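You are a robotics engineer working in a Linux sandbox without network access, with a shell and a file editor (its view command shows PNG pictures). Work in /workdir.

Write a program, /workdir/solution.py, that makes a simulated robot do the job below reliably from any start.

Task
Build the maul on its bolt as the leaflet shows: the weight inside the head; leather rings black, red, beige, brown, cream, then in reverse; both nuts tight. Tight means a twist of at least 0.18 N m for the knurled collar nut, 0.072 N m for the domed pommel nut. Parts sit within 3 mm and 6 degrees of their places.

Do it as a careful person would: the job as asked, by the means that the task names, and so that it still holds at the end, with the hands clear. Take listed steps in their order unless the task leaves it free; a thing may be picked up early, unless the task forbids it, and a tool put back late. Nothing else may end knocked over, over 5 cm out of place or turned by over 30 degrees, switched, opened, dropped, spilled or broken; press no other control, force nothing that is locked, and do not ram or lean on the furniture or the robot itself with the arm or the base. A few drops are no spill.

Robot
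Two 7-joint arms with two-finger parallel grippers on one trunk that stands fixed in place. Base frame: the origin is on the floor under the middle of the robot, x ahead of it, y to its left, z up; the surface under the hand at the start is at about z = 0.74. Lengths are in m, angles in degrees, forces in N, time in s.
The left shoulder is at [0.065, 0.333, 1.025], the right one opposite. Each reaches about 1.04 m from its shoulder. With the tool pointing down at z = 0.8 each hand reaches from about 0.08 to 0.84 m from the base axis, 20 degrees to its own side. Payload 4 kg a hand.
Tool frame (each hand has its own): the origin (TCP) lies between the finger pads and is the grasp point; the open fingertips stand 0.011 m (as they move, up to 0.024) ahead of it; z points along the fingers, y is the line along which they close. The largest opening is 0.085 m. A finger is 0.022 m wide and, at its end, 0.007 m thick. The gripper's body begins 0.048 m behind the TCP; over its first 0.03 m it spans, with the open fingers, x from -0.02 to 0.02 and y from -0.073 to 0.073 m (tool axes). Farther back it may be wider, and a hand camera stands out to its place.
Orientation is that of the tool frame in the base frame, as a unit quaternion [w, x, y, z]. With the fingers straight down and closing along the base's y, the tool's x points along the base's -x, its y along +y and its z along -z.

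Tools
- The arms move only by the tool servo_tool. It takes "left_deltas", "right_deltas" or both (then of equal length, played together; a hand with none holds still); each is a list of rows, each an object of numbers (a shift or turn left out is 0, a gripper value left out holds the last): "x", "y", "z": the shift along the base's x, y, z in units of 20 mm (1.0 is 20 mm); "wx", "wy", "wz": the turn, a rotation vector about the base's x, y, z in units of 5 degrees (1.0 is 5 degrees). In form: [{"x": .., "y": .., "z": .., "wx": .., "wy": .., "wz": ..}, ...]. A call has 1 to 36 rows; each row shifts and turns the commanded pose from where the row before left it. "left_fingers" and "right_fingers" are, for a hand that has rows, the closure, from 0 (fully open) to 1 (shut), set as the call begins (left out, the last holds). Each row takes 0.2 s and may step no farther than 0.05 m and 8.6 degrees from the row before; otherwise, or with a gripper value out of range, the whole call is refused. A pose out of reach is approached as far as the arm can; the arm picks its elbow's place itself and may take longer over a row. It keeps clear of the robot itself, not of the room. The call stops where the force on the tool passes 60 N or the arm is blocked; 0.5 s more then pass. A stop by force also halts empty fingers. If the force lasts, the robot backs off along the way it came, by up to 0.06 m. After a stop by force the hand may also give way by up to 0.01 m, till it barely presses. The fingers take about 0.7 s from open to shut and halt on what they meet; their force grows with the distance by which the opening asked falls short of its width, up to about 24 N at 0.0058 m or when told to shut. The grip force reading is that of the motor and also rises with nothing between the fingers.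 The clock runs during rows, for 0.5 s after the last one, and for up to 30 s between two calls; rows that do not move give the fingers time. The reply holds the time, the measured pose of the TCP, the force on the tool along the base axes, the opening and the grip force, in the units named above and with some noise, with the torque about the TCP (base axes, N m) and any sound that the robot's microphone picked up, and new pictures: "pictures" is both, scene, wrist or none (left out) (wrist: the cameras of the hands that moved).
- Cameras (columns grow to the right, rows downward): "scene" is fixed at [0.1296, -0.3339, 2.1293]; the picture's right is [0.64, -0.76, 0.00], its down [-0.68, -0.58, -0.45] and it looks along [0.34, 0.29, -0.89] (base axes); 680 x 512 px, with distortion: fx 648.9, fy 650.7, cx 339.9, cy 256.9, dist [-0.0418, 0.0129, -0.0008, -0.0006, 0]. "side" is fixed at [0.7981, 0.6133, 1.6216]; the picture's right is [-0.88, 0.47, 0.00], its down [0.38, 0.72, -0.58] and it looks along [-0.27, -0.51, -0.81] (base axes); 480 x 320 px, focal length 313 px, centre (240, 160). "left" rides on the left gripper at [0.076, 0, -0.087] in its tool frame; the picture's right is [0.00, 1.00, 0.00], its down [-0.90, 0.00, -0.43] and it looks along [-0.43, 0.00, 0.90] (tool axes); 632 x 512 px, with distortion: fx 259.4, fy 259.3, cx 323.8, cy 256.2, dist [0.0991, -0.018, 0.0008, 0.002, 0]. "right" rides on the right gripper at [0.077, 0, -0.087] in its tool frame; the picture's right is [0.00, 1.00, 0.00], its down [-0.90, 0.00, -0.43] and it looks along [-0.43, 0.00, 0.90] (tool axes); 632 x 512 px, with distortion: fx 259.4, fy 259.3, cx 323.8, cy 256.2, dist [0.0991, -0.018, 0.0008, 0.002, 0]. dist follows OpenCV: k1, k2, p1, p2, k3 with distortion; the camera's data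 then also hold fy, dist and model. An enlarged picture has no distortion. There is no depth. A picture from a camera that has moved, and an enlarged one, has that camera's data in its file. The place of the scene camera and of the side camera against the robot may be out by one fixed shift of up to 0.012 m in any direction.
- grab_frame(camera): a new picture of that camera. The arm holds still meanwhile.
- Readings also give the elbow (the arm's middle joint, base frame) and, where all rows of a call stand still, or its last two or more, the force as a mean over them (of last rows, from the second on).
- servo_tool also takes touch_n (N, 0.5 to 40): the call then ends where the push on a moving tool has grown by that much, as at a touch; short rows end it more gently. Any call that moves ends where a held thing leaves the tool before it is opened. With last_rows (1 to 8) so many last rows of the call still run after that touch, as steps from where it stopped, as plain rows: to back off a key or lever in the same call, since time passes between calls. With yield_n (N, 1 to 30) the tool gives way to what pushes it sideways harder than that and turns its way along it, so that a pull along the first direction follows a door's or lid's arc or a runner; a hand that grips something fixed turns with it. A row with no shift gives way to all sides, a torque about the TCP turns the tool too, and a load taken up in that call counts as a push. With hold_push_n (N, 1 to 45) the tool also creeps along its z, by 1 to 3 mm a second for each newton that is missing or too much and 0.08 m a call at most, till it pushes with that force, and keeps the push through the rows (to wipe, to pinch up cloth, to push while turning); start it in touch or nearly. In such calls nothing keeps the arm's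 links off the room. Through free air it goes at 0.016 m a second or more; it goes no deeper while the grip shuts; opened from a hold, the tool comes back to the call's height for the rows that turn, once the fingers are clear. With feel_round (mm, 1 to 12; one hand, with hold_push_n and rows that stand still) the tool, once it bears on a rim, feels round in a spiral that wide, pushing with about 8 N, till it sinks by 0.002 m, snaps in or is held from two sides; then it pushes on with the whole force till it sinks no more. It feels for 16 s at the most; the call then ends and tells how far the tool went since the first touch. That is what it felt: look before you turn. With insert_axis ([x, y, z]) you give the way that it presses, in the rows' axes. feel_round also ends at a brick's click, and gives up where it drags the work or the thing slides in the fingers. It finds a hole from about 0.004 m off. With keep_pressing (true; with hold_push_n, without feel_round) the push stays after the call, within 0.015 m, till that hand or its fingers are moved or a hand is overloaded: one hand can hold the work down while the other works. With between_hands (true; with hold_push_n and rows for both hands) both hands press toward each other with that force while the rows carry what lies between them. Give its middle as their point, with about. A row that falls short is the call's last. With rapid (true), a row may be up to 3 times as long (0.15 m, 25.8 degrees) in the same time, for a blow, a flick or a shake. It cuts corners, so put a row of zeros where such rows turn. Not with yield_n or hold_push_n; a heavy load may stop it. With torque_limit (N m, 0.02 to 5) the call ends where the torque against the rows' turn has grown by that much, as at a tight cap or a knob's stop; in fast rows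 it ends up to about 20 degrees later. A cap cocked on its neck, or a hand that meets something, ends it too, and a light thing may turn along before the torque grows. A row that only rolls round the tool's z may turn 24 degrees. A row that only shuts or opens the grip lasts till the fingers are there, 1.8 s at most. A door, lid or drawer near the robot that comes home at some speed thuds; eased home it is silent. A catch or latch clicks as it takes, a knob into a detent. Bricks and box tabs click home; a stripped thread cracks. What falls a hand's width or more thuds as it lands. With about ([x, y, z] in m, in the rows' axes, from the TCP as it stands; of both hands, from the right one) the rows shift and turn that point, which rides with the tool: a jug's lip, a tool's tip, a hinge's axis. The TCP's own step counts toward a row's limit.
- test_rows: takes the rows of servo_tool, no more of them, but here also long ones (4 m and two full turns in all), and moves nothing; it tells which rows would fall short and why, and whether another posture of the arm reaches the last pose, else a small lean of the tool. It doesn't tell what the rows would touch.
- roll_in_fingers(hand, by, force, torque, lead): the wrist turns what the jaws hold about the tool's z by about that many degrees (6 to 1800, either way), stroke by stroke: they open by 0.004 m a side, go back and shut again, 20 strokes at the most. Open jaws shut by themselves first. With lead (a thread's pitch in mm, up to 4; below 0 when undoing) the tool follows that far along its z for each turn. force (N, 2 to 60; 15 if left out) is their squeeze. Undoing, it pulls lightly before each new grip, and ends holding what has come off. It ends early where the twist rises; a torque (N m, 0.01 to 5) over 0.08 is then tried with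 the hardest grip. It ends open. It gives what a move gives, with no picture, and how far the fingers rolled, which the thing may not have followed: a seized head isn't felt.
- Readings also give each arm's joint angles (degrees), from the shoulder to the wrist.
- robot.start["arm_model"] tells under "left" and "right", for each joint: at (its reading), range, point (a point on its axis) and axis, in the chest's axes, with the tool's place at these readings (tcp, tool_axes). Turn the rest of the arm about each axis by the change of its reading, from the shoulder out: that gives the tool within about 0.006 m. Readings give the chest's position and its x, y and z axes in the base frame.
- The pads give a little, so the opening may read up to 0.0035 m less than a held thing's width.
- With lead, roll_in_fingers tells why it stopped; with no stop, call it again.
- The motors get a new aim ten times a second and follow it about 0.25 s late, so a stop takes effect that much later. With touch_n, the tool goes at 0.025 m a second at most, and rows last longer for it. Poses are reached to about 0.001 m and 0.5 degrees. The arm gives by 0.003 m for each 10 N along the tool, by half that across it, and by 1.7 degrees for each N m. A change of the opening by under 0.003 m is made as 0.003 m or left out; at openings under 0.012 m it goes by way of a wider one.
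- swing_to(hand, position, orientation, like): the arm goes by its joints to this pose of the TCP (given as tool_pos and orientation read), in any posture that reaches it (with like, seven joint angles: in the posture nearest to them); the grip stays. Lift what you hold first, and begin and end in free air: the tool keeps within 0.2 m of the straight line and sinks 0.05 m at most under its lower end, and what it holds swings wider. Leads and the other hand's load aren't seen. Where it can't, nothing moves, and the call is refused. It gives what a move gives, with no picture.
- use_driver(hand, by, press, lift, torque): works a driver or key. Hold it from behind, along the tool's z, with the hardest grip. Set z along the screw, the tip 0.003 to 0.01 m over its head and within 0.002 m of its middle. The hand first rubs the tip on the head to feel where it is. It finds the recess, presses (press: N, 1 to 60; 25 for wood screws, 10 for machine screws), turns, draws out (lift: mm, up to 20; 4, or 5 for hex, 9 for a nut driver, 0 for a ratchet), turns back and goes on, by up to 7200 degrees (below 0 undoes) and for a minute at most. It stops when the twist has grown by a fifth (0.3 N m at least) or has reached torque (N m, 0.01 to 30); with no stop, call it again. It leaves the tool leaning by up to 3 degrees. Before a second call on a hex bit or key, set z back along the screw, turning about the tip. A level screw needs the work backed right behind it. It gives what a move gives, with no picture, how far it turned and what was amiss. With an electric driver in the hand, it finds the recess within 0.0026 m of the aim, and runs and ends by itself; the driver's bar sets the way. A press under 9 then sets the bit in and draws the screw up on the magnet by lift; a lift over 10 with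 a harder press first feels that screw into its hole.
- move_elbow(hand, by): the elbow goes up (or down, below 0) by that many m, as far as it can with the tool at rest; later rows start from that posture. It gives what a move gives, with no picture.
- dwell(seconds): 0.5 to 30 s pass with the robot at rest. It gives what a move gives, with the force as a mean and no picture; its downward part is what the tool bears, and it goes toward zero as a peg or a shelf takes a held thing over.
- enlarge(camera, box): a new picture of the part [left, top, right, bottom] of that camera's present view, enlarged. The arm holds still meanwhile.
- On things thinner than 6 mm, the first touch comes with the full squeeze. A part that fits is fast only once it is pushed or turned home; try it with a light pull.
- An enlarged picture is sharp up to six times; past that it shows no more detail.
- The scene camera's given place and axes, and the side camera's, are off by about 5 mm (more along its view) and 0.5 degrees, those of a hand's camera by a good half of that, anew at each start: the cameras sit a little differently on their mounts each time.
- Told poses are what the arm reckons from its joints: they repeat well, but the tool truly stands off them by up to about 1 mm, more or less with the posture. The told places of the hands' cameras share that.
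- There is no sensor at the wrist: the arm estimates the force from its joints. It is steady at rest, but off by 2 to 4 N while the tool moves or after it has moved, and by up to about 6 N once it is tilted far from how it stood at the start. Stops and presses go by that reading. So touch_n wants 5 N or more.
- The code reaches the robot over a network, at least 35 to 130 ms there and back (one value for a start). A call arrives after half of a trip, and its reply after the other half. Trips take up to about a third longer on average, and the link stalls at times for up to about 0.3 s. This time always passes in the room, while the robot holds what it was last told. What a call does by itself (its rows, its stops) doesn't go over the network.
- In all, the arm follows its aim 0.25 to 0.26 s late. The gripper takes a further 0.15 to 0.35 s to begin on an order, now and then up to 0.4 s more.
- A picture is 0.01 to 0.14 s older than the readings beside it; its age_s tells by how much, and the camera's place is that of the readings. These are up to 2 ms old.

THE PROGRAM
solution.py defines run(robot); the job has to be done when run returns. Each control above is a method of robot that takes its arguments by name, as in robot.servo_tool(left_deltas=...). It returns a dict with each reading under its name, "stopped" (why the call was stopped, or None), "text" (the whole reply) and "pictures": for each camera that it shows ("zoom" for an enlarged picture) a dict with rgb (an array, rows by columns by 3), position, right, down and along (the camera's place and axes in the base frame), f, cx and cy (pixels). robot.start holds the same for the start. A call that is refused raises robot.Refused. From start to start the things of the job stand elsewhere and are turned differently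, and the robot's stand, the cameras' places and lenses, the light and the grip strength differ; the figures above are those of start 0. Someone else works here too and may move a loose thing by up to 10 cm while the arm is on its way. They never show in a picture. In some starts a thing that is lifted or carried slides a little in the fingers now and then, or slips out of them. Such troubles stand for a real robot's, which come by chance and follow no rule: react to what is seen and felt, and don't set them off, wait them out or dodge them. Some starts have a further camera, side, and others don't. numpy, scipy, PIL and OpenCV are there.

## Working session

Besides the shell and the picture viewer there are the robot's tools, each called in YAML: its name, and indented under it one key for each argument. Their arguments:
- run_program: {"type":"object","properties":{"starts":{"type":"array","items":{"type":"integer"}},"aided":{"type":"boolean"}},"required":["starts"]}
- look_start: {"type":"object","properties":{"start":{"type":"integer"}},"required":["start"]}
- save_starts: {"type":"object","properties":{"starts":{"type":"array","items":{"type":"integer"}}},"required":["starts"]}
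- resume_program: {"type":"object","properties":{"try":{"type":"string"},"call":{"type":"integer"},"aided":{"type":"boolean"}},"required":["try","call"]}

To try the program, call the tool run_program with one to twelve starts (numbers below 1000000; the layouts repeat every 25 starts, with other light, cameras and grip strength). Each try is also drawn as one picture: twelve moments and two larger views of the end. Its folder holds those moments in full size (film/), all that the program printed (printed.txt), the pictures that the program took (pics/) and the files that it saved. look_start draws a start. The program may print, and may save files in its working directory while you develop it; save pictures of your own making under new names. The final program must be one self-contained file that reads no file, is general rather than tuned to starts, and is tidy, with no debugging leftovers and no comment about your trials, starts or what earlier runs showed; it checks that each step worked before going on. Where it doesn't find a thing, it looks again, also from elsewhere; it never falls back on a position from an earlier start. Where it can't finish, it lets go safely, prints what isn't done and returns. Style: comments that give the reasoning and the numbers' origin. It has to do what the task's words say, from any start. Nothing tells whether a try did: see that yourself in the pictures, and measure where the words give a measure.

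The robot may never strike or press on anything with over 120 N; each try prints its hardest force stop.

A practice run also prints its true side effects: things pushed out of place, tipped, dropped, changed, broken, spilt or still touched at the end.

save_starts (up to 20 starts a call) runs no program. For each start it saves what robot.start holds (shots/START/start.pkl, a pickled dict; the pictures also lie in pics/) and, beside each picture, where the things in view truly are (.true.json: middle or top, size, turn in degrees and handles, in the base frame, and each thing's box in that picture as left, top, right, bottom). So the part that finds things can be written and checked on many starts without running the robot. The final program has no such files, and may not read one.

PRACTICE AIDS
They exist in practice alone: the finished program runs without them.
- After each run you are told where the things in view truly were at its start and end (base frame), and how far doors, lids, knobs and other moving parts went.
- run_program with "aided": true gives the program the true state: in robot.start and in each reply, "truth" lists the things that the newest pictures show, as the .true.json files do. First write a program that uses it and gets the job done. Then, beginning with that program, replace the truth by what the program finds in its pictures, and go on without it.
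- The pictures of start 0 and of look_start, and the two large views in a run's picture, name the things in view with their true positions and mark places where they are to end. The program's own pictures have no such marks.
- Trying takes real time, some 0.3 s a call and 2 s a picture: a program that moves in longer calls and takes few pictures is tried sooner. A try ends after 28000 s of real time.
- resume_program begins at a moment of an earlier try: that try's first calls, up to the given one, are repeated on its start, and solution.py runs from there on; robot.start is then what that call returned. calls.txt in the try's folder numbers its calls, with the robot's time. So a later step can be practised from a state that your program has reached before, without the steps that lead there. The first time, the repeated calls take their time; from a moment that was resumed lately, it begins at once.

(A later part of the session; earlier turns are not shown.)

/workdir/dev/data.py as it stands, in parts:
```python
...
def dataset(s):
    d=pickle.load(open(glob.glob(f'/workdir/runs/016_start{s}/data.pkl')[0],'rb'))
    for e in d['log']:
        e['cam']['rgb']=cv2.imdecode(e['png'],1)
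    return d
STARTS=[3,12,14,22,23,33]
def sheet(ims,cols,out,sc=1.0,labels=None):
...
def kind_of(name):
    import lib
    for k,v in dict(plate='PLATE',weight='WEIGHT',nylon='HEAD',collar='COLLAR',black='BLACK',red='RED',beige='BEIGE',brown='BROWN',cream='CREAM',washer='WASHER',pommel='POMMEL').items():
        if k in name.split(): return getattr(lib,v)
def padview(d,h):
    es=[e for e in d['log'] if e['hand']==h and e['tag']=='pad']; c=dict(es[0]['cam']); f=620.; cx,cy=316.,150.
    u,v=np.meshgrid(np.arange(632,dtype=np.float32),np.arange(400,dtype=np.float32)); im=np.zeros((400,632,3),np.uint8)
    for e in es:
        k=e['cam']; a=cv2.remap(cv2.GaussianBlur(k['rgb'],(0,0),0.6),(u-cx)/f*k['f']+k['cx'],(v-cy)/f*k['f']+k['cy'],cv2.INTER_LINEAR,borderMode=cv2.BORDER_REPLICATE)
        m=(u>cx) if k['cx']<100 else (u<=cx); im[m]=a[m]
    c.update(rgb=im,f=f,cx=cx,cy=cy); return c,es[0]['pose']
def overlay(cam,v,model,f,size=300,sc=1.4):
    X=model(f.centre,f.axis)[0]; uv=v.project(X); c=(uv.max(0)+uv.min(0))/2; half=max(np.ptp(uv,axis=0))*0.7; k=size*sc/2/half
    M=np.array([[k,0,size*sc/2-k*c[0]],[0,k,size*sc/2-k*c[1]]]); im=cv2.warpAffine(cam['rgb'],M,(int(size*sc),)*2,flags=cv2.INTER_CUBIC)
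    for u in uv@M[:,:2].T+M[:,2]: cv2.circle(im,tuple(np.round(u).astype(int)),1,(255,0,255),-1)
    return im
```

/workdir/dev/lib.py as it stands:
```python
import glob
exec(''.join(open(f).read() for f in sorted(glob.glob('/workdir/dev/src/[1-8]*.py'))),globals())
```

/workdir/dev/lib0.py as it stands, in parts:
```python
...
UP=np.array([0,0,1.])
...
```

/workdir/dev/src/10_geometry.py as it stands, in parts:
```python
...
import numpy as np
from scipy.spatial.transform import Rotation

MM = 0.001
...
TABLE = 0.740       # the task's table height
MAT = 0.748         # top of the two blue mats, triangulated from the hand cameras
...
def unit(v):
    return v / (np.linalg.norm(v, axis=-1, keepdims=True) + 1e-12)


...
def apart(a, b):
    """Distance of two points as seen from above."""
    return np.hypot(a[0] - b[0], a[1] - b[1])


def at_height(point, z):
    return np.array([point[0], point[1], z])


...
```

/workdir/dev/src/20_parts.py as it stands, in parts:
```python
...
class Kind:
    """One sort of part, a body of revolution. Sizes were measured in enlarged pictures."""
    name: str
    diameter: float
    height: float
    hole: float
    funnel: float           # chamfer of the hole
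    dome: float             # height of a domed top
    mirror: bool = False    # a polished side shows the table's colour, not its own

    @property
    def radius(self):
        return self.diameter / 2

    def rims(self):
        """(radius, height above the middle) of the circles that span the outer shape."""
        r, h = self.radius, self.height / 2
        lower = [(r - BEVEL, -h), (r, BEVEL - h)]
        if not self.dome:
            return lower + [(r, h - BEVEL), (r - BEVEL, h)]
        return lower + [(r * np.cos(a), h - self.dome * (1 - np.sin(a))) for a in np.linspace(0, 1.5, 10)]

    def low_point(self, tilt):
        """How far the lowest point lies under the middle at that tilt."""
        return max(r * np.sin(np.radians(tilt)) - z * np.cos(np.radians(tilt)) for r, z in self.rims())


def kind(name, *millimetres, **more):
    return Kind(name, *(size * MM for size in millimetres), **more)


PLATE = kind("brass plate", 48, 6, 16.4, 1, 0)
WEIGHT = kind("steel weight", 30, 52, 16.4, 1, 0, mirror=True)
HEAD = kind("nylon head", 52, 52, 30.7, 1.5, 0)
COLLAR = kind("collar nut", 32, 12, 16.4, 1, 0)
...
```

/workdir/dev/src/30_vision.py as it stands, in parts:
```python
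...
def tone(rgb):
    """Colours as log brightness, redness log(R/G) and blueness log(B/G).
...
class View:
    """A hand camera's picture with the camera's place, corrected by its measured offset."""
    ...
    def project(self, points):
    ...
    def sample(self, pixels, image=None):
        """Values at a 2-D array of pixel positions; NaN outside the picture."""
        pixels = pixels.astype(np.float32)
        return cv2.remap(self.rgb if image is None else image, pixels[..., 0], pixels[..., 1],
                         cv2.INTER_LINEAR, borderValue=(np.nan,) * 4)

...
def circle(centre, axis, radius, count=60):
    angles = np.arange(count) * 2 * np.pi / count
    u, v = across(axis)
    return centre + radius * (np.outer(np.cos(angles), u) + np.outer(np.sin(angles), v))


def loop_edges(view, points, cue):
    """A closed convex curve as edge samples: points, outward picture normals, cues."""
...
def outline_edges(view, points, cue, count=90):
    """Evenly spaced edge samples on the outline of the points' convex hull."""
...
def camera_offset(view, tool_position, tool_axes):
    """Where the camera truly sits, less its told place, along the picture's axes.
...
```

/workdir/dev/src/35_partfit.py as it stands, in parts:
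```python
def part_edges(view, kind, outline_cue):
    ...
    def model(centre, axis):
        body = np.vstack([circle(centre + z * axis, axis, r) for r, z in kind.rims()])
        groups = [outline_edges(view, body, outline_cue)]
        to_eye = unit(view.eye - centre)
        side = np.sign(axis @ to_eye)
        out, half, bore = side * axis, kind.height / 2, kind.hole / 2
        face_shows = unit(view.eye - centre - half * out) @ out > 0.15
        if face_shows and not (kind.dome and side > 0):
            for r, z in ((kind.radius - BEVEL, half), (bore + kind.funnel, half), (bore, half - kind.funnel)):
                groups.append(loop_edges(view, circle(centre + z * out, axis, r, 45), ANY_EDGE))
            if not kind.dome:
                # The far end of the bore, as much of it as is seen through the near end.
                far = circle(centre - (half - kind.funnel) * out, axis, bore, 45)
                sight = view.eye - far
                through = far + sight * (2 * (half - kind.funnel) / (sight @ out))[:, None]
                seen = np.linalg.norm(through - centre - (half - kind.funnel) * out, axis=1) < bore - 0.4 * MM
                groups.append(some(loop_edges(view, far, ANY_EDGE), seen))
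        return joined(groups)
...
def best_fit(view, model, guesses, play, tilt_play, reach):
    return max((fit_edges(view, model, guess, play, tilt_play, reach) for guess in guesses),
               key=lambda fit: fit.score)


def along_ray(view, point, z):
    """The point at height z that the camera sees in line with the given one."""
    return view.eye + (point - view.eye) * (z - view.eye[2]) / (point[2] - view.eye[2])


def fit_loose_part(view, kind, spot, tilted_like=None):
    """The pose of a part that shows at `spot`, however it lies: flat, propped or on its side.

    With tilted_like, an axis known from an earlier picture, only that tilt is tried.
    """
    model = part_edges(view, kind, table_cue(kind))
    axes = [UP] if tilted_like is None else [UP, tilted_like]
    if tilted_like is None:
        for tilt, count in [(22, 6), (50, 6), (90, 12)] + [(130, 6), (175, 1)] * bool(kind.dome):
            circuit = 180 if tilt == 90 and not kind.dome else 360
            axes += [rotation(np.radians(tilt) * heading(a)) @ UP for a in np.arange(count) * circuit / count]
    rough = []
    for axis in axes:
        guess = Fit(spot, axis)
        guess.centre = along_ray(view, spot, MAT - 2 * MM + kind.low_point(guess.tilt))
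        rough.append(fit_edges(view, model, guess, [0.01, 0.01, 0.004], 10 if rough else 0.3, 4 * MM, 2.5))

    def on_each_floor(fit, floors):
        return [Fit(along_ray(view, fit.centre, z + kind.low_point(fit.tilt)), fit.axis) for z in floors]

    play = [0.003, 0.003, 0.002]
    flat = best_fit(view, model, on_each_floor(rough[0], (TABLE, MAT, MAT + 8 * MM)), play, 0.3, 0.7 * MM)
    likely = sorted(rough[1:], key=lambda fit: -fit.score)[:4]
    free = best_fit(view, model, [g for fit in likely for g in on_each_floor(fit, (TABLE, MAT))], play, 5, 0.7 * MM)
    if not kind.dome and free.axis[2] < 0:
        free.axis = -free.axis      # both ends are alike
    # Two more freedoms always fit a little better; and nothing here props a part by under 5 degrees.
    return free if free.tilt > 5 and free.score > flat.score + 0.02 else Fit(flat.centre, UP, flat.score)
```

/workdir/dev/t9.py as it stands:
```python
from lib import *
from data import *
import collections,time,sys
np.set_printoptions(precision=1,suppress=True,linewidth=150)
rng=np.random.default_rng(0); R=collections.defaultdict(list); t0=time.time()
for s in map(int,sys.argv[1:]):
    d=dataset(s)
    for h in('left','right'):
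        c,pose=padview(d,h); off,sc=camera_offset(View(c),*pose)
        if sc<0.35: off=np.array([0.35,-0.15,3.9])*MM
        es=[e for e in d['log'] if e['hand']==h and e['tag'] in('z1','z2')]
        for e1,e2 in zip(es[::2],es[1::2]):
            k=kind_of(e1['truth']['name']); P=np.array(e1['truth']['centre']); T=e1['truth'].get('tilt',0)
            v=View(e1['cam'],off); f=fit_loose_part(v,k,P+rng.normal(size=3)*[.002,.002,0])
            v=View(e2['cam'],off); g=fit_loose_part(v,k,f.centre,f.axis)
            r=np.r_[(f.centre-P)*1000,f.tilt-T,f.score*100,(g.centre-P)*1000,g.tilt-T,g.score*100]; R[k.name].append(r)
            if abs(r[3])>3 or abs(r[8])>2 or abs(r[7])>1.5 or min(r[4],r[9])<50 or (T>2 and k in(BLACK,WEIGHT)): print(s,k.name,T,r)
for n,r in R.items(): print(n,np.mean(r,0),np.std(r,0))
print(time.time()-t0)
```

```bash
cd /workdir/dev; sed -i 's/    play = \[0.003, 0.003, 0.002\]/    play = [0.003, 0.003, 0.0005]/' src/35_partfit.py; export OMP_NUM_THREADS=1 OPENBLAS_NUM_THREADS=1; python3 t9.py 3 12 14 > /tmp/a.txt & python3 t9.py 22 23 33 > /tmp/b.txt; wait; cat /tmp/a.txt /tmp/b.txt | cut -c1-150
cat > t11.py <<'EOF'
from lib import *
from data import *
import collections
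np.set_printoptions(precision=2,suppress=True,linewidth=150)
R=collections.defaultdict(list); bg=[]
for s in STARTS:
    d=dataset(s); offs={}
    for h in('left','right'):
        c,pose=padview(d,h); off,sc=camera_offset(View(c),*pose); offs[h]=off if sc>0.35 else np.array([0.35,-0.15,3.9])*MM
    for e in d['log']:
        if e['tag'] not in('near','far','look','z1'): continue
        v=View(e['cam'],offs[e['hand']]); p,Rt=e['pose']
        for t in ([e['truth']] if e['tag']=='z1' else d['T']):
            if t.get('tilt',0)>2: continue
            k=kind_of(t['name']); P=np.array(t['centre']); uv=v.project(P)
            if e['tag']!='z1' and not(30<uv[0]<600 and 20<uv[1]<280): continue
            c=tone(np.median(v.sample(v.project(circle(P+UP*k.height/2,UP,(k.radius+k.hole/2+k.funnel)/2))[None])[0],0))
            b=tone(v.sample(v.project(np.stack([circle(at_height(P,MAT),UP,r) for r in(0.035,0.045,0.055)])))).reshape(-1,3); b=np.nanmedian(b,0)
            ismat=b[2]>0.03; bg.append(np.r_[ismat,b]); R[k.name,e['tag']=='z1'].append(np.r_[c[0]-b[0],c[1]-b[1],c[2]-b[2]+(0.36 if ismat else 0),c])
for n,r in sorted(R.items()):
    r=np.array(r); print(n,len(r),*[np.percentile(r[:,i],[2,50,98]) for i in(0,1,2)],'abs',*[np.percentile(r[:,i],[2,50,98]) for i in(4,5)])
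bg=np.array(bg)
for m in(0,1): print(m,*[np.percentile(bg[bg[:,0]==m,i],[1,10,50,90,99]) for i in(1,2,3)])
EOF
python3 t11.py 2>&1 | grep -v -i warn
```

```text
3 steel weight 90 [ 0.7  0.3  1.6 -3.8 63.7  1.8 -2.   2.9 -8.6 40.3]
12 steel weight 90 [-2.   0.1  0.1 -1.5 62.6 -1.2  0.8 -0.4 -0.3 65.1]
brass plate [ 0.3 -0.5 -0.   0.  77.9 -0.1  0.  -0.   0.  90.5] [1.1 0.3 0.  0.  4.9 0.5 0.1 0.1 0.  1. ]
nylon head [ 0.4 -0.4  0.2 -0.1 65.1  0.1 -0.1  0.3 -0.1 71.3] [0.9 0.5 0.  0.2 3.4 0.4 0.4 0.1 0.2 0.9]
steel weight [-0.5 -0.1  0.6 -1.7 65.6  0.1 -0.5  0.9 -3.  63.6] [ 1.1  0.4  0.8  1.6  3.4  1.2  1.1  1.4  4.  18.4]
red ring [ 0.6  0.   0.   0.1 81.4  0.1  0.4 -0.   0.1 85.5] [0.9 0.8 0.1 0.3 2.9 0.4 0.5 0.1 0.2 5.5]
brown ring [ 0.2  0.2 -0.1 -0.2 78.6 -0.1  0.6  0.  -0.1 84.5] [0.9 0.7 0.4 0.6 2.9 0.4 0.1 0.1 0.1 3.4]
cream ring [ 0.2  0.1  0.   0.  65.1 -0.1  0.3  0.   0.  68.3] [0.7 0.6 0.  0.  4.  0.4 0.3 0.  0.  4.2]
black ring [ 0.2 -0.1  0.   0.  79.   0.1  0.2  0.   0.  81. ] [0.8 0.9 0.  0.  2.7 0.6 0.5 0.1 0.  4.6]
collar nut [ 0.5 -0.3  0.1  0.  77.6  0.1  0.3  0.2  0.  88. ] [0.9 0.9 0.  0.  1.5 0.5 0.3 0.  0.  1.5]
beige ring [ 0.4  0.6  0.   0.  73.5 -0.1  0.3  0.1  0.  77.5] [0.2 0.4 0.  0.  1.8 0.2 0.6 0.1 0.  1.6]
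butt washer [ 0.4  0.   0.5  0.  56.2 -0.2  0.5  0.4  0.  65.3] [0.2 1.  0.  0.  1.5 0.2 0.4 0.  0.  8.2]
39.220229387283325
23 black ring 24 [ 0.6  0.3 -1.7 -8.  82.1  0.3  0.1 -0.1  0.  82.7]
33 black ring 25 [-0.8 -0.5 -1.2 -6.7 79.7 -0.8 -0.4  0.1 -0.  72.9]
brass plate [ 0.4 -0.3 -0.   0.  78.4  0.3 -0.3 -0.2  0.  87.5] [1.  1.6 0.1 0.  3.5 0.4 0.6 0.2 0.  3.7]
nylon head [ 0.3 -0.1  0.1 -0.1 63.1  0.1 -0.2 -0.2 -0.1 70.9] [1.5 1.2 0.1 0.1 2.5 0.8 0.3 0.2 0.1 1.5]
steel weight [ 0.3 -0.4 -0.   0.  69.2  0.2 -0.2 -0.3  0.  83.5] [0.6 1.8 0.  0.  3.6 0.5 0.7 0.2 0.  4.8]
red ring [-0.2  0.1 -0.2 -0.1 85.2 -0.1  0.  -0.   0.  86.4] [0.6 1.  0.4 0.2 2.  0.5 0.4 0.3 0.1 5.3]
brown ring [-0.1  0.2 -0.  -0.  80.6  0.  -0.1  0.1  0.  84.4] [0.8 1.2 0.2 0.  2.4 0.5 0.4 0.1 0.  3.7]
cream ring [-0.2  0.   0.   0.  65.4 -0.1 -0.2  0.   0.  68.6] [0.9 1.1 0.  0.  2.6 0.5 0.4 0.1 0.  2. ]
black ring [-0.2  0.2 -0.5 -2.4 80.8 -0.2  0.  -0.  -0.  82. ] [1.  1.2 0.7 3.5 3.2 0.5 0.5 0.1 0.  4.8]
collar nut [ 0.4 -0.1  0.3  0.  77.5  0.1 -0.3  0.  -0.1 86.5] [0.5 1.9 0.4 0.  1.9 0.3 0.6 0.1 0.1 5.5]
beige ring [-0.2 -0.1  0.   0.  76.7 -0.2 -0.   0.   0.  79.1] [0.3 0.7 0.  0.  1.3 0.1 0.2 0.1 0.  2.1]
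butt washer [-0.4  0.   0.5  0.  62.4 -0.3  0.1  0.5  0.  77.3] [0.3 0.4 0.  0.  4.7 0.2 0.3 0.1 0.  5.9]
39.0735764503479
('beige ring', False) 98 [0.02 0.11 0.15] [0.23 0.33 0.41] [-0.17 -0.09  0.03] abs [0.04 0.16 0.22] [-0.41 -0.34 -0.25]
('beige ring', True) 12 [0.09 0.1  0.13] [0.21 0.31 0.36] [-0.12 -0.08 -0.05] abs [0.03 0.13 0.2 ] [-0.37 -0.35 -0.29]
('black ring', False) 40 [-0.89 -0.77 -0.66] [0.19 0.23 0.26] [0.05 0.08 0.22] abs [0.01 0.04 0.09] [-0.12 -0.08 -0.01]
('black ring', True) 10 [-0.76 -0.71 -0.66] [0.22 0.24 0.25] [0.08 0.1  0.21] abs [0.03 0.05 0.1 ] [-0.11 -0.07 -0.01]
('brass plate', False) 90 [-0.2  -0.09  0.36] [0.14 0.41 0.46] [-0.66 -0.61 -0.06] abs [-0.    0.24  0.29] [-0.94 -0.86 -0.32]
('brass plate', True) 12 [0.04 0.11 0.23] [0.12 0.27 0.37] [-0.57 -0.45 -0.26] abs [-0.    0.11  0.21] [-0.83 -0.73 -0.56]
('brown ring', False) 82 [-0.69 -0.64 -0.49] [0.53 0.58 0.66] [-0.26 -0.08 -0.02] abs [0.36 0.42 0.48] [-0.44 -0.33 -0.25]
('brown ring', True) 10 [-0.62 -0.61 -0.47] [0.56 0.57 0.59] [-0.34 -0.06 -0.01] abs [0.38 0.4  0.44] [-0.36 -0.32 -0.27]
('butt washer', False) 40 [0.01 0.16 0.35] [0.13 0.18 0.19] [0.18 0.21 0.29] abs [-0.02 -0.    0.03] [-0.1  -0.04  0.01]
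('butt washer', True) 6 [0.2  0.26 0.33] [0.15 0.17 0.18] [0.23 0.26 0.29] abs [-0.02 -0.    0.  ] [-0.02 -0.    0.02]
('collar nut', False) 45 [-0.22 -0.09  0.36] [0.15 0.36 0.41] [-0.51 -0.42  0.2 ] abs [-0.    0.19  0.23] [-0.79 -0.67 -0.08]
('collar nut', True) 5 [0.09 0.14 0.25] [0.16 0.19 0.28] [-0.41 -0.36 -0.13] abs [-0.    0.    0.14] [-0.69 -0.64 -0.41]
('cream ring', False) 87 [0.18 0.34 0.49] [0.14 0.18 0.26] [-0.18  0.16  0.27] abs [-0.02 -0.    0.07] [-0.19 -0.09 -0.  ]
('cream ring', True) 12 [0.15 0.27 0.42] [0.14 0.18 0.23] [0.02 0.18 0.27] abs [-0.03 -0.    0.05] [-0.16 -0.04  0.  ]
('nylon head', False) 30 [nan nan nan] [nan nan nan] [nan nan nan] abs [nan nan nan] [nan nan nan]
('nylon head', True) 4 [0.52 0.53 0.59] [0.18 0.19 0.2 ] [0.04 0.2  0.23] abs [-0.    0.01  0.03] [-0.08 -0.06 -0.02]
('red ring', False) 39 [-0.87 -0.71 -0.57] [0.91 1.01 1.12] [0.01 0.04 0.16] abs [0.71 0.83 0.92] [-0.18 -0.13 -0.07]
('red ring', True) 8 [-0.77 -0.66 -0.59] [0.83 0.99 1.01] [0.04 0.04 0.15] abs [0.69 0.79 0.85] [-0.15 -0.12 -0.08]
('steel weight', False) 35 [nan nan nan] [nan nan nan] [nan nan nan] abs [nan nan nan] [nan nan nan]
('steel weight', True) 4 [-0.05 -0.02  0.06] [0.16 0.17 0.17] [0.07 0.13 0.24] abs [-0.02  0.01  0.04] [-0.06 -0.03 -0.01]
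0 [4.65 4.79 5.16 5.34 5.48] [-0.22 -0.21 -0.19 -0.15 -0.14] [-0.21 -0.19 -0.15 -0.04  0.01]
1 [4.78 5.01 5.25 5.37 5.48] [-0.2  -0.19 -0.18 -0.14 -0.12] [0.05 0.07 0.09 0.13 0.15]
```

```bash
cd /workdir/dev; python3 - <<'EOF'
s=open('src/20_parts.py').read()
s=s.replace('''    mirror: bool = False    # a polished side shows the table's colour, not its own
''','''    colour: tuple           # tone less the table's, then its usual scatter (see tone)
    mirror: bool = False    # a glossy side shows the table's colour, not its own
''')
a=s.index('def kind(')
s=s[:a]+'''def part_kind(name, millimetres, colour, mirror=False):
    return Kind(name, *(size * MM for size in millimetres), colour, mirror)


# Metal goes from dark to burnt-out white with the angle of the light, hence its wide scatter.
BRASS = ((0.0, 0.33, -0.45), (0.35, 0.15, 0.30))
PLATE = part_kind("brass plate", (48, 6, 16.4, 1, 0), BRASS)
WEIGHT = part_kind("steel weight", (30, 52, 16.4, 1, 0), ((-0.1, 0.17, 0.12), (0.3, 0.06, 0.1)), True)
HEAD = part_kind("nylon head", (52, 52, 30.7, 1.5, 0), ((0.4, 0.19, 0.08), (0.2, 0.06, 0.1)))
COLLAR = part_kind("collar nut", (32, 12, 16.4, 1, 0), BRASS)
BLACK = part_kind("black ring", (28, 10, 10.7, 1, 0), ((-0.8, 0.23, 0.07), (0.2, 0.07, 0.1)), True)
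RED = part_kind("red ring", (29.4, 10, 10.7, 1, 0), ((-0.7, 1.0, 0.02), (0.2, 0.15, 0.1)))
BEIGE = part_kind("beige ring", (31, 10, 10.7, 1, 0), ((0.08, 0.33, -0.19), (0.15, 0.07, 0.08)))
BROWN = part_kind("brown ring", (32.9, 10, 10.7, 1, 0), ((-0.63, 0.58, -0.18), (0.2, 0.08, 0.1)))
CREAM = part_kind("cream ring", (34, 10, 10.7, 1, 0), ((0.3, 0.19, 0.05), (0.17, 0.06, 0.1)))
WASHER = part_kind("butt washer", (30, 5, 10.7, 1, 0), ((0.1, 0.17, 0.13), (0.3, 0.06, 0.1)), True)
POMMEL = part_kind("pommel nut", (30, 18, 10.7, 1, 10), BRASS)

RINGS = [BLACK, RED, BEIGE, BROWN, CREAM]
ORDER = [PLATE, WEIGHT, HEAD, PLATE, COLLAR] + RINGS + RINGS[::-1] + [WASHER, POMMEL]

# The bolt stands head down in its jig. Heights over the table, triangulated:
JIG_TOP = TABLE + 0.010
BOLT_HEAD = TABLE + 0.024       # the face on which the first plate lies
BOLT_TIP = TABLE + 0.214
TIP_FACE = 3.75 * MM            # radius of the flat end
'''
s=s.replace('''        return max(r * np.sin(np.radians(tilt)) - z * np.cos(np.radians(tilt)) for r, z in self.rims())
''','''        return max(r * np.sin(np.radians(tilt)) - z * np.cos(np.radians(tilt)) for r, z in self.rims())

    def body(self, centre, axis):
        """Points whose convex hull is the part."""
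        return np.vstack([circle(centre + z * axis, axis, r) for r, z in self.rims()])

    def colour_misfit(self, colour):
        """How many times its usual scatter a colour is away from this kind's."""
        return np.linalg.norm((colour - self.colour[0]) / self.colour[1], axis=-1)
''')
open('src/20_parts.py','w').write(s)
s=open('src/35_partfit.py').read()
s=s.replace('''        body = np.vstack([circle(centre + z * axis, axis, r) for r, z in kind.rims()])
        groups = [outline_edges(view, body, outline_cue)]
''','''        groups = [outline_edges(view, kind.body(centre, axis), outline_cue)]
''')
s+='''

def fit_bolt_tip(view, guess, reach):
    """The bolt's flat end, which mirrors the ceiling and so is a bright disc from above.
    It is sought within reach of the guess, at the guess's height."""
    step = 0.25 * MM
    span = np.arange(-reach - 6 * MM, reach + 6 * MM, step)
    plane = guess + np.stack(np.meshgrid(span, span, [0], indexing="ij"), axis=-1)[:, :, 0]
    light = np.log(np.nan_to_num(view.sample(view.project(plane))[..., 1]) + 8)
    # The disc must outshine its chamfer on every side, which the hexagon's corners don't.
    inside = cv2.blur(light, (17, 17))
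    rim = cv2.blur(light, (3, 3))
    shifts = np.round(circle(np.zeros(3), UP, (TIP_FACE + 0.6 * MM) / step, 16)[:, :2]).astype(int)
    contrast = np.mean([np.clip(inside - np.roll(rim, shift, (0, 1)), -0.1, 0.1) for shift in shifts], axis=0)
    contrast -= np.sqrt(np.maximum(cv2.blur(light ** 2, (17, 17)) - inside ** 2, 0))
    contrast[np.linalg.norm(plane - guess, axis=2) > reach] = -np.inf
    guesses = [Fit(plane[cell], UP) for cell in peaks(contrast, 9, -1)[:5]]
    return best_fit(view, lambda centre, axis: loop_edges(view, circle(centre, axis, TIP_FACE), BRIGHTER),
                    guesses, [0.002, 0.002, 1e-5], 0.01, 0.5 * MM)


def peaks(image, size, least):
    """The cells that top all within `size` cells and reach `least`, highest first."""
    top = (image >= ndimage.maximum_filter(image, 2 * size + 1)) & (image > least)
    return sorted(zip(*np.nonzero(top)), key=lambda cell: -image[cell])


def meeting_point(rays):
    """The point nearest to some rays, each given as an eye and a point on it."""
    squares = [np.eye(3) - np.outer(unit(p - eye), unit(p - eye)) for eye, p in rays]
    return np.linalg.solve(sum(squares), sum(s @ eye for s, (eye, _) in zip(squares, rays)))
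'''
open('src/35_partfit.py','w').write(s)
s=open('src/10_geometry.py').read()
s=s.replace('from scipy.spatial','from scipy import ndimage\nfrom scipy.spatial')
open('src/10_geometry.py','w').write(s)
EOF
cat > src/40_bench.py <<'EOF'


# --------------------------------------------------------------------------- the table top

CELL = 2 * MM


def disc(radius, inner=-1.0):
    span = np.arange(-round(radius / CELL), round(radius / CELL) + 1) * CELL
    distance = np.hypot(*np.meshgrid(span, span))
    return ((distance <= radius + 1e-6) & (distance > inner)).astype(np.uint8)


def mean_over(image, kernel):
    return cv2.filter2D(image.astype(np.float32), -1, kernel / kernel.sum())


class Bench:
    """A map of the table from above, renewed wherever a wide picture shows it."""

    CORNER = np.array([0.10, -0.90])    # with SHAPE: all that the hands can reach
    SHAPE = (520, 850)

    def __init__(self):
        self.points = np.dstack([*(np.indices(self.SHAPE) * CELL + self.CORNER[:, None, None]),
                                 np.full(self.SHAPE, MAT)])
        self.slant = np.full(self.SHAPE, 90.0)          # how obliquely each cell was seen
        self.colour = np.zeros(self.SHAPE + (3,))       # its tone less the table's
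        self.fresh = np.zeros(self.SHAPE, bool)         # seen in the newest picture
        self.bolt = None

    def cells(self, points):
        index = np.round((points[..., :2] - self.CORNER) / CELL).astype(int)
        return tuple(np.moveaxis(np.clip(index, 0, np.array(self.SHAPE) - 1), -1, 0))

    def within(self, point, radius):
        return np.linalg.norm(self.points[..., :2] - point[:2], axis=2) < radius

    def covered(self, points, margin):
        """The cells under the convex hull of some points."""
        mask = np.zeros(self.SHAPE, np.uint8)
        corners = np.stack(self.cells(points), axis=1)[:, ::-1].astype(np.int32)
        cv2.fillConvexPoly(mask, cv2.convexHull(corners), 1)
        return cv2.dilate(mask, disc(margin)) > 0

    def hidden_by(self, view, points):
        """The cells that a body covers in a picture."""
        return self.covered(np.array([along_ray(view, p, MAT) for p in points]), 4 * MM)

    def update(self, view):
        colour = tone(view.sample(view.project(self.points)))
        sight = self.points - view.eye
        slant = np.degrees(np.arccos(-sight[..., 2] / np.linalg.norm(sight, axis=2)))
        right, down, depth = np.moveaxis(sight @ view.axes.T, -1, 0)
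        # The open fingers fill the picture below its middle, but for the gap between them.
        clear = (down < 0.1 * depth) | ((abs(right) < 0.29 * depth) & (down < 0.6 * depth))
        seen = clear & (slant < 60) & np.isfinite(colour[..., 0])
        if self.bolt is not None:
            stack = [circle(at_height(self.bolt, z), UP, r, 12) for z, r in
                     ((BOLT_HEAD, 0.027), (BOLT_HEAD + 0.064, 0.027), (BOLT_TIP + 0.012, 0.018))]
            seen &= ~self.hidden_by(view, np.vstack(stack))
        # Table and mats fill most of what lies under the camera and are the least red of it.
        under = seen & (slant < 42)
        redness = np.percentile(colour[under, 1], 25)
        bare = seen & (colour[..., 1] < redness + 0.05)
        blueness = np.percentile(colour[bare & under, 2], 12)
        # Brightness is taken against the bare surface nearby, which lies in the same shade.
        weight = cv2.GaussianBlur(bare.astype(np.float32), (0, 0), 0.03 / CELL) + 1e-3
        light = cv2.GaussianBlur(np.where(bare, colour[..., 0], 0), (0, 0), 0.03 / CELL)
        colour[..., 0] -= (light + 1e-3 * np.median(colour[bare, 0])) / weight
        colour[..., 1:] -= (redness, blueness)
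        self.fresh = seen & (slant < np.maximum(self.slant, 42))
        self.colour[self.fresh], self.slant[self.fresh] = colour[self.fresh], slant[self.fresh]
        self.classify()

    def classify(self):
        seen = self.slant < 90
        thing = seen & (self.colour[..., 1] > 0.075)    # half-way from the table to plain grey
        bare = seen & ~thing
        nearest = ndimage.distance_transform_edt(~bare, return_distances=False, return_indices=True)
        on_mat = cv2.medianBlur((self.colour[..., 2] > 0.11).astype(np.uint8)[tuple(nearest)], 5)
        self.floor = np.where(on_mat, MAT, TABLE)
        # Holes are filled; then the mats' brown edges, which are mere lines, are wiped away.
        labels, _ = ndimage.label(~thing)
        thing |= (np.bincount(labels.ravel()) < 0.03 ** 2 / CELL ** 2)[labels]
        self.thing = cv2.morphologyEx(thing.astype(np.uint8), cv2.MORPH_OPEN, disc(4.5 * MM)) > 0
        # What is wider than any part, or was never seen, is wall, leaflet, other furniture or the jig.
        square = np.ones((int(0.075 / CELL),) * 2, np.uint8)
        self.fixed = cv2.morphologyEx((self.thing | ~seen).astype(np.uint8), cv2.MORPH_OPEN, square) > 0
        if self.bolt is not None:
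            self.floor[self.jig] = JIG_TOP
            self.fixed &= ~self.within(self.bolt, 0.12)
            self.thing &= ~self.jig | (np.linalg.norm(self.colour - self.jig_colour, axis=2) > 0.3)

    def find_jig(self):
        """The middle of the jig: a dark grey plate some 0.11 m square, with bare table round it."""
        grey = self.thing & (self.colour[..., 0] < 0) & (self.colour[..., 1] < 0.35)
        likeness = mean_over(grey, disc(0.062)) - mean_over(self.thing | self.fixed, disc(0.115, 0.09))
        found = peaks(likeness, 10, 0.35)
        return self.points[found[0]] if found else None

    def place_jig(self, bolt):
        """Notes the bolt's place and the outline of the plate around it."""
        plate = cv2.morphologyEx((self.thing & self.within(bolt, 0.095)).astype(np.uint8), cv2.MORPH_CLOSE, disc(0.012))
        plate = cv2.morphologyEx(plate, cv2.MORPH_OPEN, np.ones((int(0.06 / CELL),) * 2, np.uint8))
        self.jig = (cv2.dilate(plate, disc(4 * MM)) > 0) | self.within(bolt, 0.055)
        self.jig_colour = np.median(self.colour[self.jig], axis=0)
        self.bolt = bolt
        self.classify()

    def sightings(self, kind):
        """Blobs that may be a part of this kind, likeliest first."""
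        loose = self.thing & ~self.fixed & ~self.within(self.bolt, 0.028)
        r = kind.radius
        roundness = mean_over(loose, disc(r)) - mean_over(self.thing, disc(1.9 * r, 1.4 * r))
        face = disc(0.8 * r, 0.5 * kind.hole + 2 * MM) > 0
        found = []
        for cell in peaks(cv2.GaussianBlur(roundness, (0, 0), 1.5), 6, 0.25):
            ring = tuple(np.array(np.nonzero(face)) + np.array(cell)[:, None] - len(face) // 2)
            ring = tuple(np.clip(index, 0, size - 1) for index, size in zip(ring, self.SHAPE))
            if loose[ring].sum() > 5:
                misfit = kind.colour_misfit(np.median(self.colour[ring][loose[ring]], axis=0))
                if misfit < 6:
                    found.append((misfit + 6 * (1 - roundness[cell]), self.points[cell]))
        return [point for _, point in sorted(found, key=lambda item: item[0])]
EOF
cat > t12.py <<'EOF'
from lib import *
from data import *
import time
np.set_printoptions(precision=2,suppress=True,linewidth=150)
ims=[];tips=[]
for s in STARTS:
    d=dataset(s); offs={}; b=Bench(); t0=time.time()
    for h in('left','right'):
        c,pose=padview(d,h); off,sc=camera_offset(View(c),*pose); offs[h]=off if sc>0.35 else np.array([0.35,-0.15,3.9])*MM
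    for e in d['log']:
        if e['tag'] in('near','far'): b.update(View(e['cam'],offs[e['hand']]))
    J=b.find_jig(); print(s,'jig',(J[:2]-d['B'])*1000,round(time.time()-t0,1),end=' ')
    for h in('left','right'):
        rays=[];sc=[]
        for e in [e for e in d['log'] if e['tag']=='bolt' and e['hand']==h][2:]:
            v=View(e['cam'],offs[h]); f=fit_bolt_tip(v,at_height(J,BOLT_TIP),0.02); rays.append((v.eye,f.centre)); sc.append(f.score)
            tips.append(overlay(e['cam'],v,lambda c,a:(circle(c,a,0.008),),f,90))
        B=meeting_point(rays); print((B-np.r_[d['B'],BOLT_TIP])*1000,np.array(sc),end=' ')
    b.place_jig(B); print(); out=[]
    for k in dict.fromkeys(ORDER):
        T=[np.array(t['centre']) for t in d['T'] if kind_of(t['name']) is k]; S=b.sightings(k)
        out.append(k.name[:6]+str([next((i for i,p in enumerate(S) if apart(p,t)<(0.045 if k.height>0.03 else 0.015)),None) for t in T])+'/%d'%len(S))
    print('  ',*out)
    im=np.zeros(b.SHAPE+(3,),np.uint8); im[b.floor==TABLE]=(60,120,60); im[b.floor==MAT]=(80,110,190); im[b.floor==JIG_TOP]=(90,90,90); im[b.thing]=(255,200,0); im[b.fixed]=(160,30,30); im[b.slant==90]//=2
    ims.append(im[::-1,::-1])
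sheet(ims,3,'m.png',0.62); sheet(tips,12,'n.png')
EOF
python3 t12.py 2>&1 | grep -v -i warn
```

```text
3 jig [1. 2.] 0.5 [0.06 0.57 2.43] [0.64 0.43 0.62] [-0.15  0.02  1.71] [0.7  0.46 0.64] 
   brass [1, 0]/19 steel [3]/15 nylon [0]/13 collar[3]/22 black [0, 1]/13 red ri[0, 1]/6 beige [0, 1]/16 brown [1, 0]/10 cream [0, 2]/12 butt w[0]/15 pommel[]/21
12 jig [-1.  2.] 0.5 [-0.84  0.22  1.11] [0.77 0.48 0.5 ] [0.27 0.48 2.4 ] [0.68 0.43 0.42] 
   brass [1, 0]/18 steel [3]/15 nylon [0]/14 collar[3]/22 black [0, 1]/18 red ri[0, 1]/7 beige [1, 0]/19 brown [0, 1]/8 cream [0, 2]/11 butt w[1]/16 pommel[]/23
14 jig [1. 0.] 0.5 [-0.08 -0.8   1.57] [0.83 0.65 0.67] [-0.39 -0.07  1.81] [0.78 0.41 0.58] 
   brass [0, 1]/18 steel [None]/11 nylon [0]/11 collar[0]/21 black [0, 1]/10 red ri[0, 1]/6 beige [1, 0]/13 brown [1, 0]/10 cream [0, 1]/8 butt w[0]/11 pommel[]/21
22 jig [-1.  0.] 0.5 [-0.59 -0.48  2.88] [0.86 0.5  0.51] [-0.2   0.12  0.89] [0.63 0.57 0.61] 
   brass [1, 0]/18 steel [0]/14 nylon [0]/15 collar[1]/21 black [0, 1]/14 red ri[0, 1]/7 beige [0, 1]/17 brown [0, 1]/8 cream [0, 1]/13 butt w[1]/14 pommel[]/22
23 jig [-4.  9.] 0.5 [-4.63  8.9   1.66] [0.82 0.63 0.61] [-5.33  8.97  1.69] [0.84 0.57 0.56] 
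   brass [0, 1]/17 steel [None]/11 nylon [0]/12 collar[3]/20 black [0, 1]/13 red ri[0, 1]/6 beige [0, 1]/17 brown [0, 1]/11 cream [2, 0]/10 butt w[3]/11 pommel[]/21
33 jig [ 0. 10.] 0.5 [-1.19 10.94  0.78] [0.87 0.75 0.81] [-1.28  9.47  1.45] [0.74 0.5  0.66] 
   brass [1, 0]/17 steel [0]/14 nylon [0]/14 collar[3]/20 black [1, 0]/11 red ri[1, 0]/7 beige [0, 1]/14 brown [0, 1]/7 cream [0, 1]/12 butt w[1]/14 pommel[]/19
```

View /workdir/view/m.png

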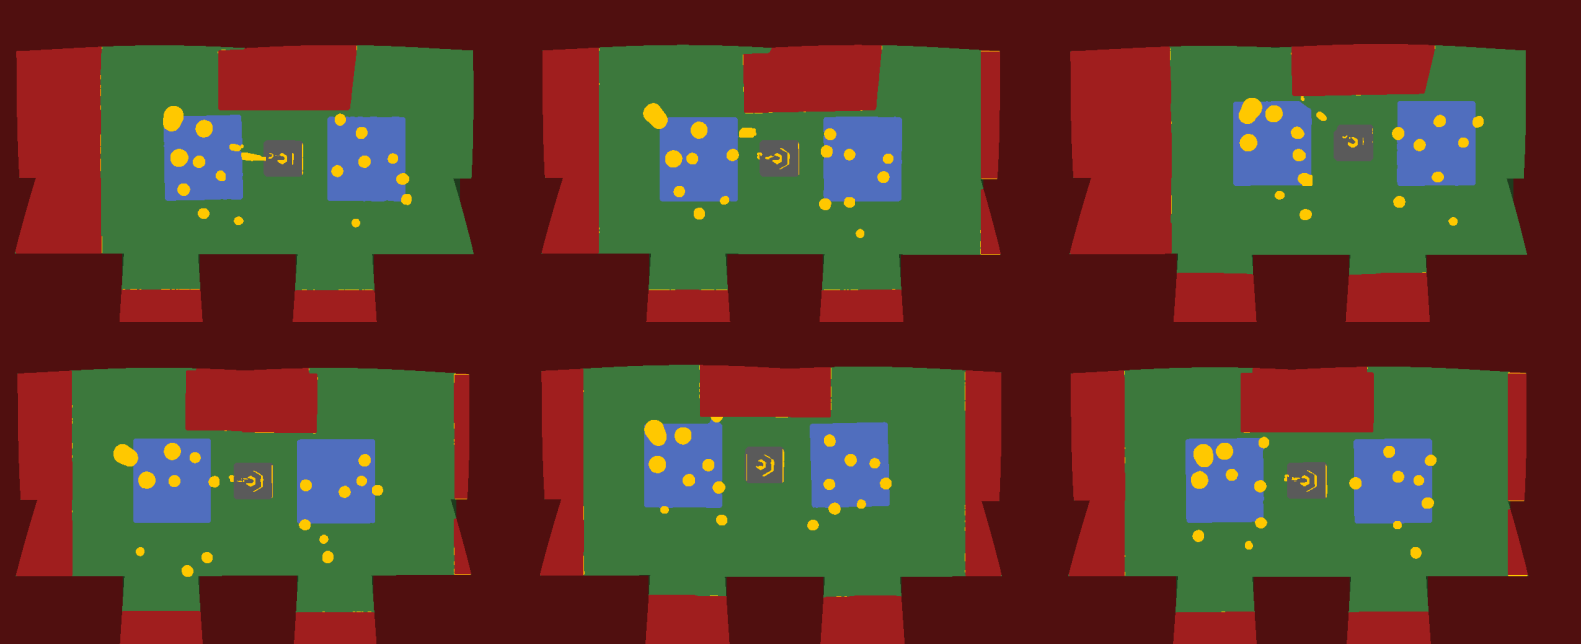

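```bash
cd /workdir/dev; cat > t13.py <<'EOF'
from lib import *
from data import *
import sys,collections
np.set_printoptions(precision=2,suppress=True,linewidth=150)
from scipy.signal import find_peaks
rr=np.arange(2.5,6,0.02)*MM; prof=[]; C=collections.defaultdict(list)
for s in map(int,sys.argv[1:]):
    d=dataset(s); offs={}
    for h in('left','right'):
        c,pose=padview(d,h); off,sc=camera_offset(View(c),*pose); offs[h]=off if sc>0.35 else np.array([0.35,-0.15,3.9])*MM
        for e in [e for e in d['log'] if e['tag']=='bolt' and e['hand']==h][3:]:
            v=View(e['cam'],offs[h]); f=fit_bolt_tip(v,np.r_[d['B'],0.9555],0.02)
            t=v.sample(v.project(np.stack([circle(f.centre,UP,r,90) for r in rr],1))); prof.append(np.nanmedian(np.linalg.norm(t[:,8:]-t[:,:-8],axis=2),0))
    done=set()
    for e in d['log']:
        if e['tag']=='z1':
            k=kind_of(e['truth']['name'])
            if k in done: continue
            done.add(k); v=View(e['cam'],offs[e['hand']]); P=np.array(e['truth']['centre'])
            for w in dict.fromkeys(ORDER[:-1]):
                if w is not k and w.colour_misfit(np.array(k.colour[0]))<6 and abs(w.diameter-k.diameter)<0.008:
                    C[w.name,k.name].append(fit_loose_part(v,w,P).score)
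m=np.mean(prof,0); print([(round(float(rr[j+4]*1000),2),round(float(m[j]),1)) for j in find_peaks(m,prominence=1)[0]])
print(*['%s on %s %.2f;'%(*k,max(v)) for k,v in sorted(C.items()) if max(v)>0.38])
EOF
export OMP_NUM_THREADS=1 OPENBLAS_NUM_THREADS=1; python3 t13.py 3 12 > /tmp/a.txt 2>&1 & python3 t13.py 22 23 > /tmp/b.txt 2>&1; wait; cat /tmp/a.txt /tmp/b.txt | grep -vi warn
```

```text
[(3.82, 62.5), (4.92, 9.8)]
beige ring on brown ring 0.45; beige ring on butt washer 0.39; black ring on beige ring 0.42; black ring on brown ring 0.44; black ring on butt washer 0.45; brown ring on beige ring 0.49; brown ring on black ring 0.40; brown ring on red ring 0.43; butt washer on beige ring 0.48; butt washer on black ring 0.48; collar nut on brown ring 0.39; cream ring on beige ring 0.40; red ring on black ring 0.50; red ring on brown ring 0.45;
[(3.8, 66.1), (4.9, 7.2)]
beige ring on brown ring 0.47; beige ring on butt washer 0.45; beige ring on collar nut 0.40; black ring on beige ring 0.42; black ring on brown ring 0.45; black ring on butt washer 0.44; brown ring on beige ring 0.49; brown ring on collar nut 0.42; butt washer on beige ring 0.50; butt washer on black ring 0.45; collar nut on brown ring 0.41; collar nut on steel weight 0.43; cream ring on beige ring 0.40; red ring on black ring 0.53; red ring on brown ring 0.46;
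```

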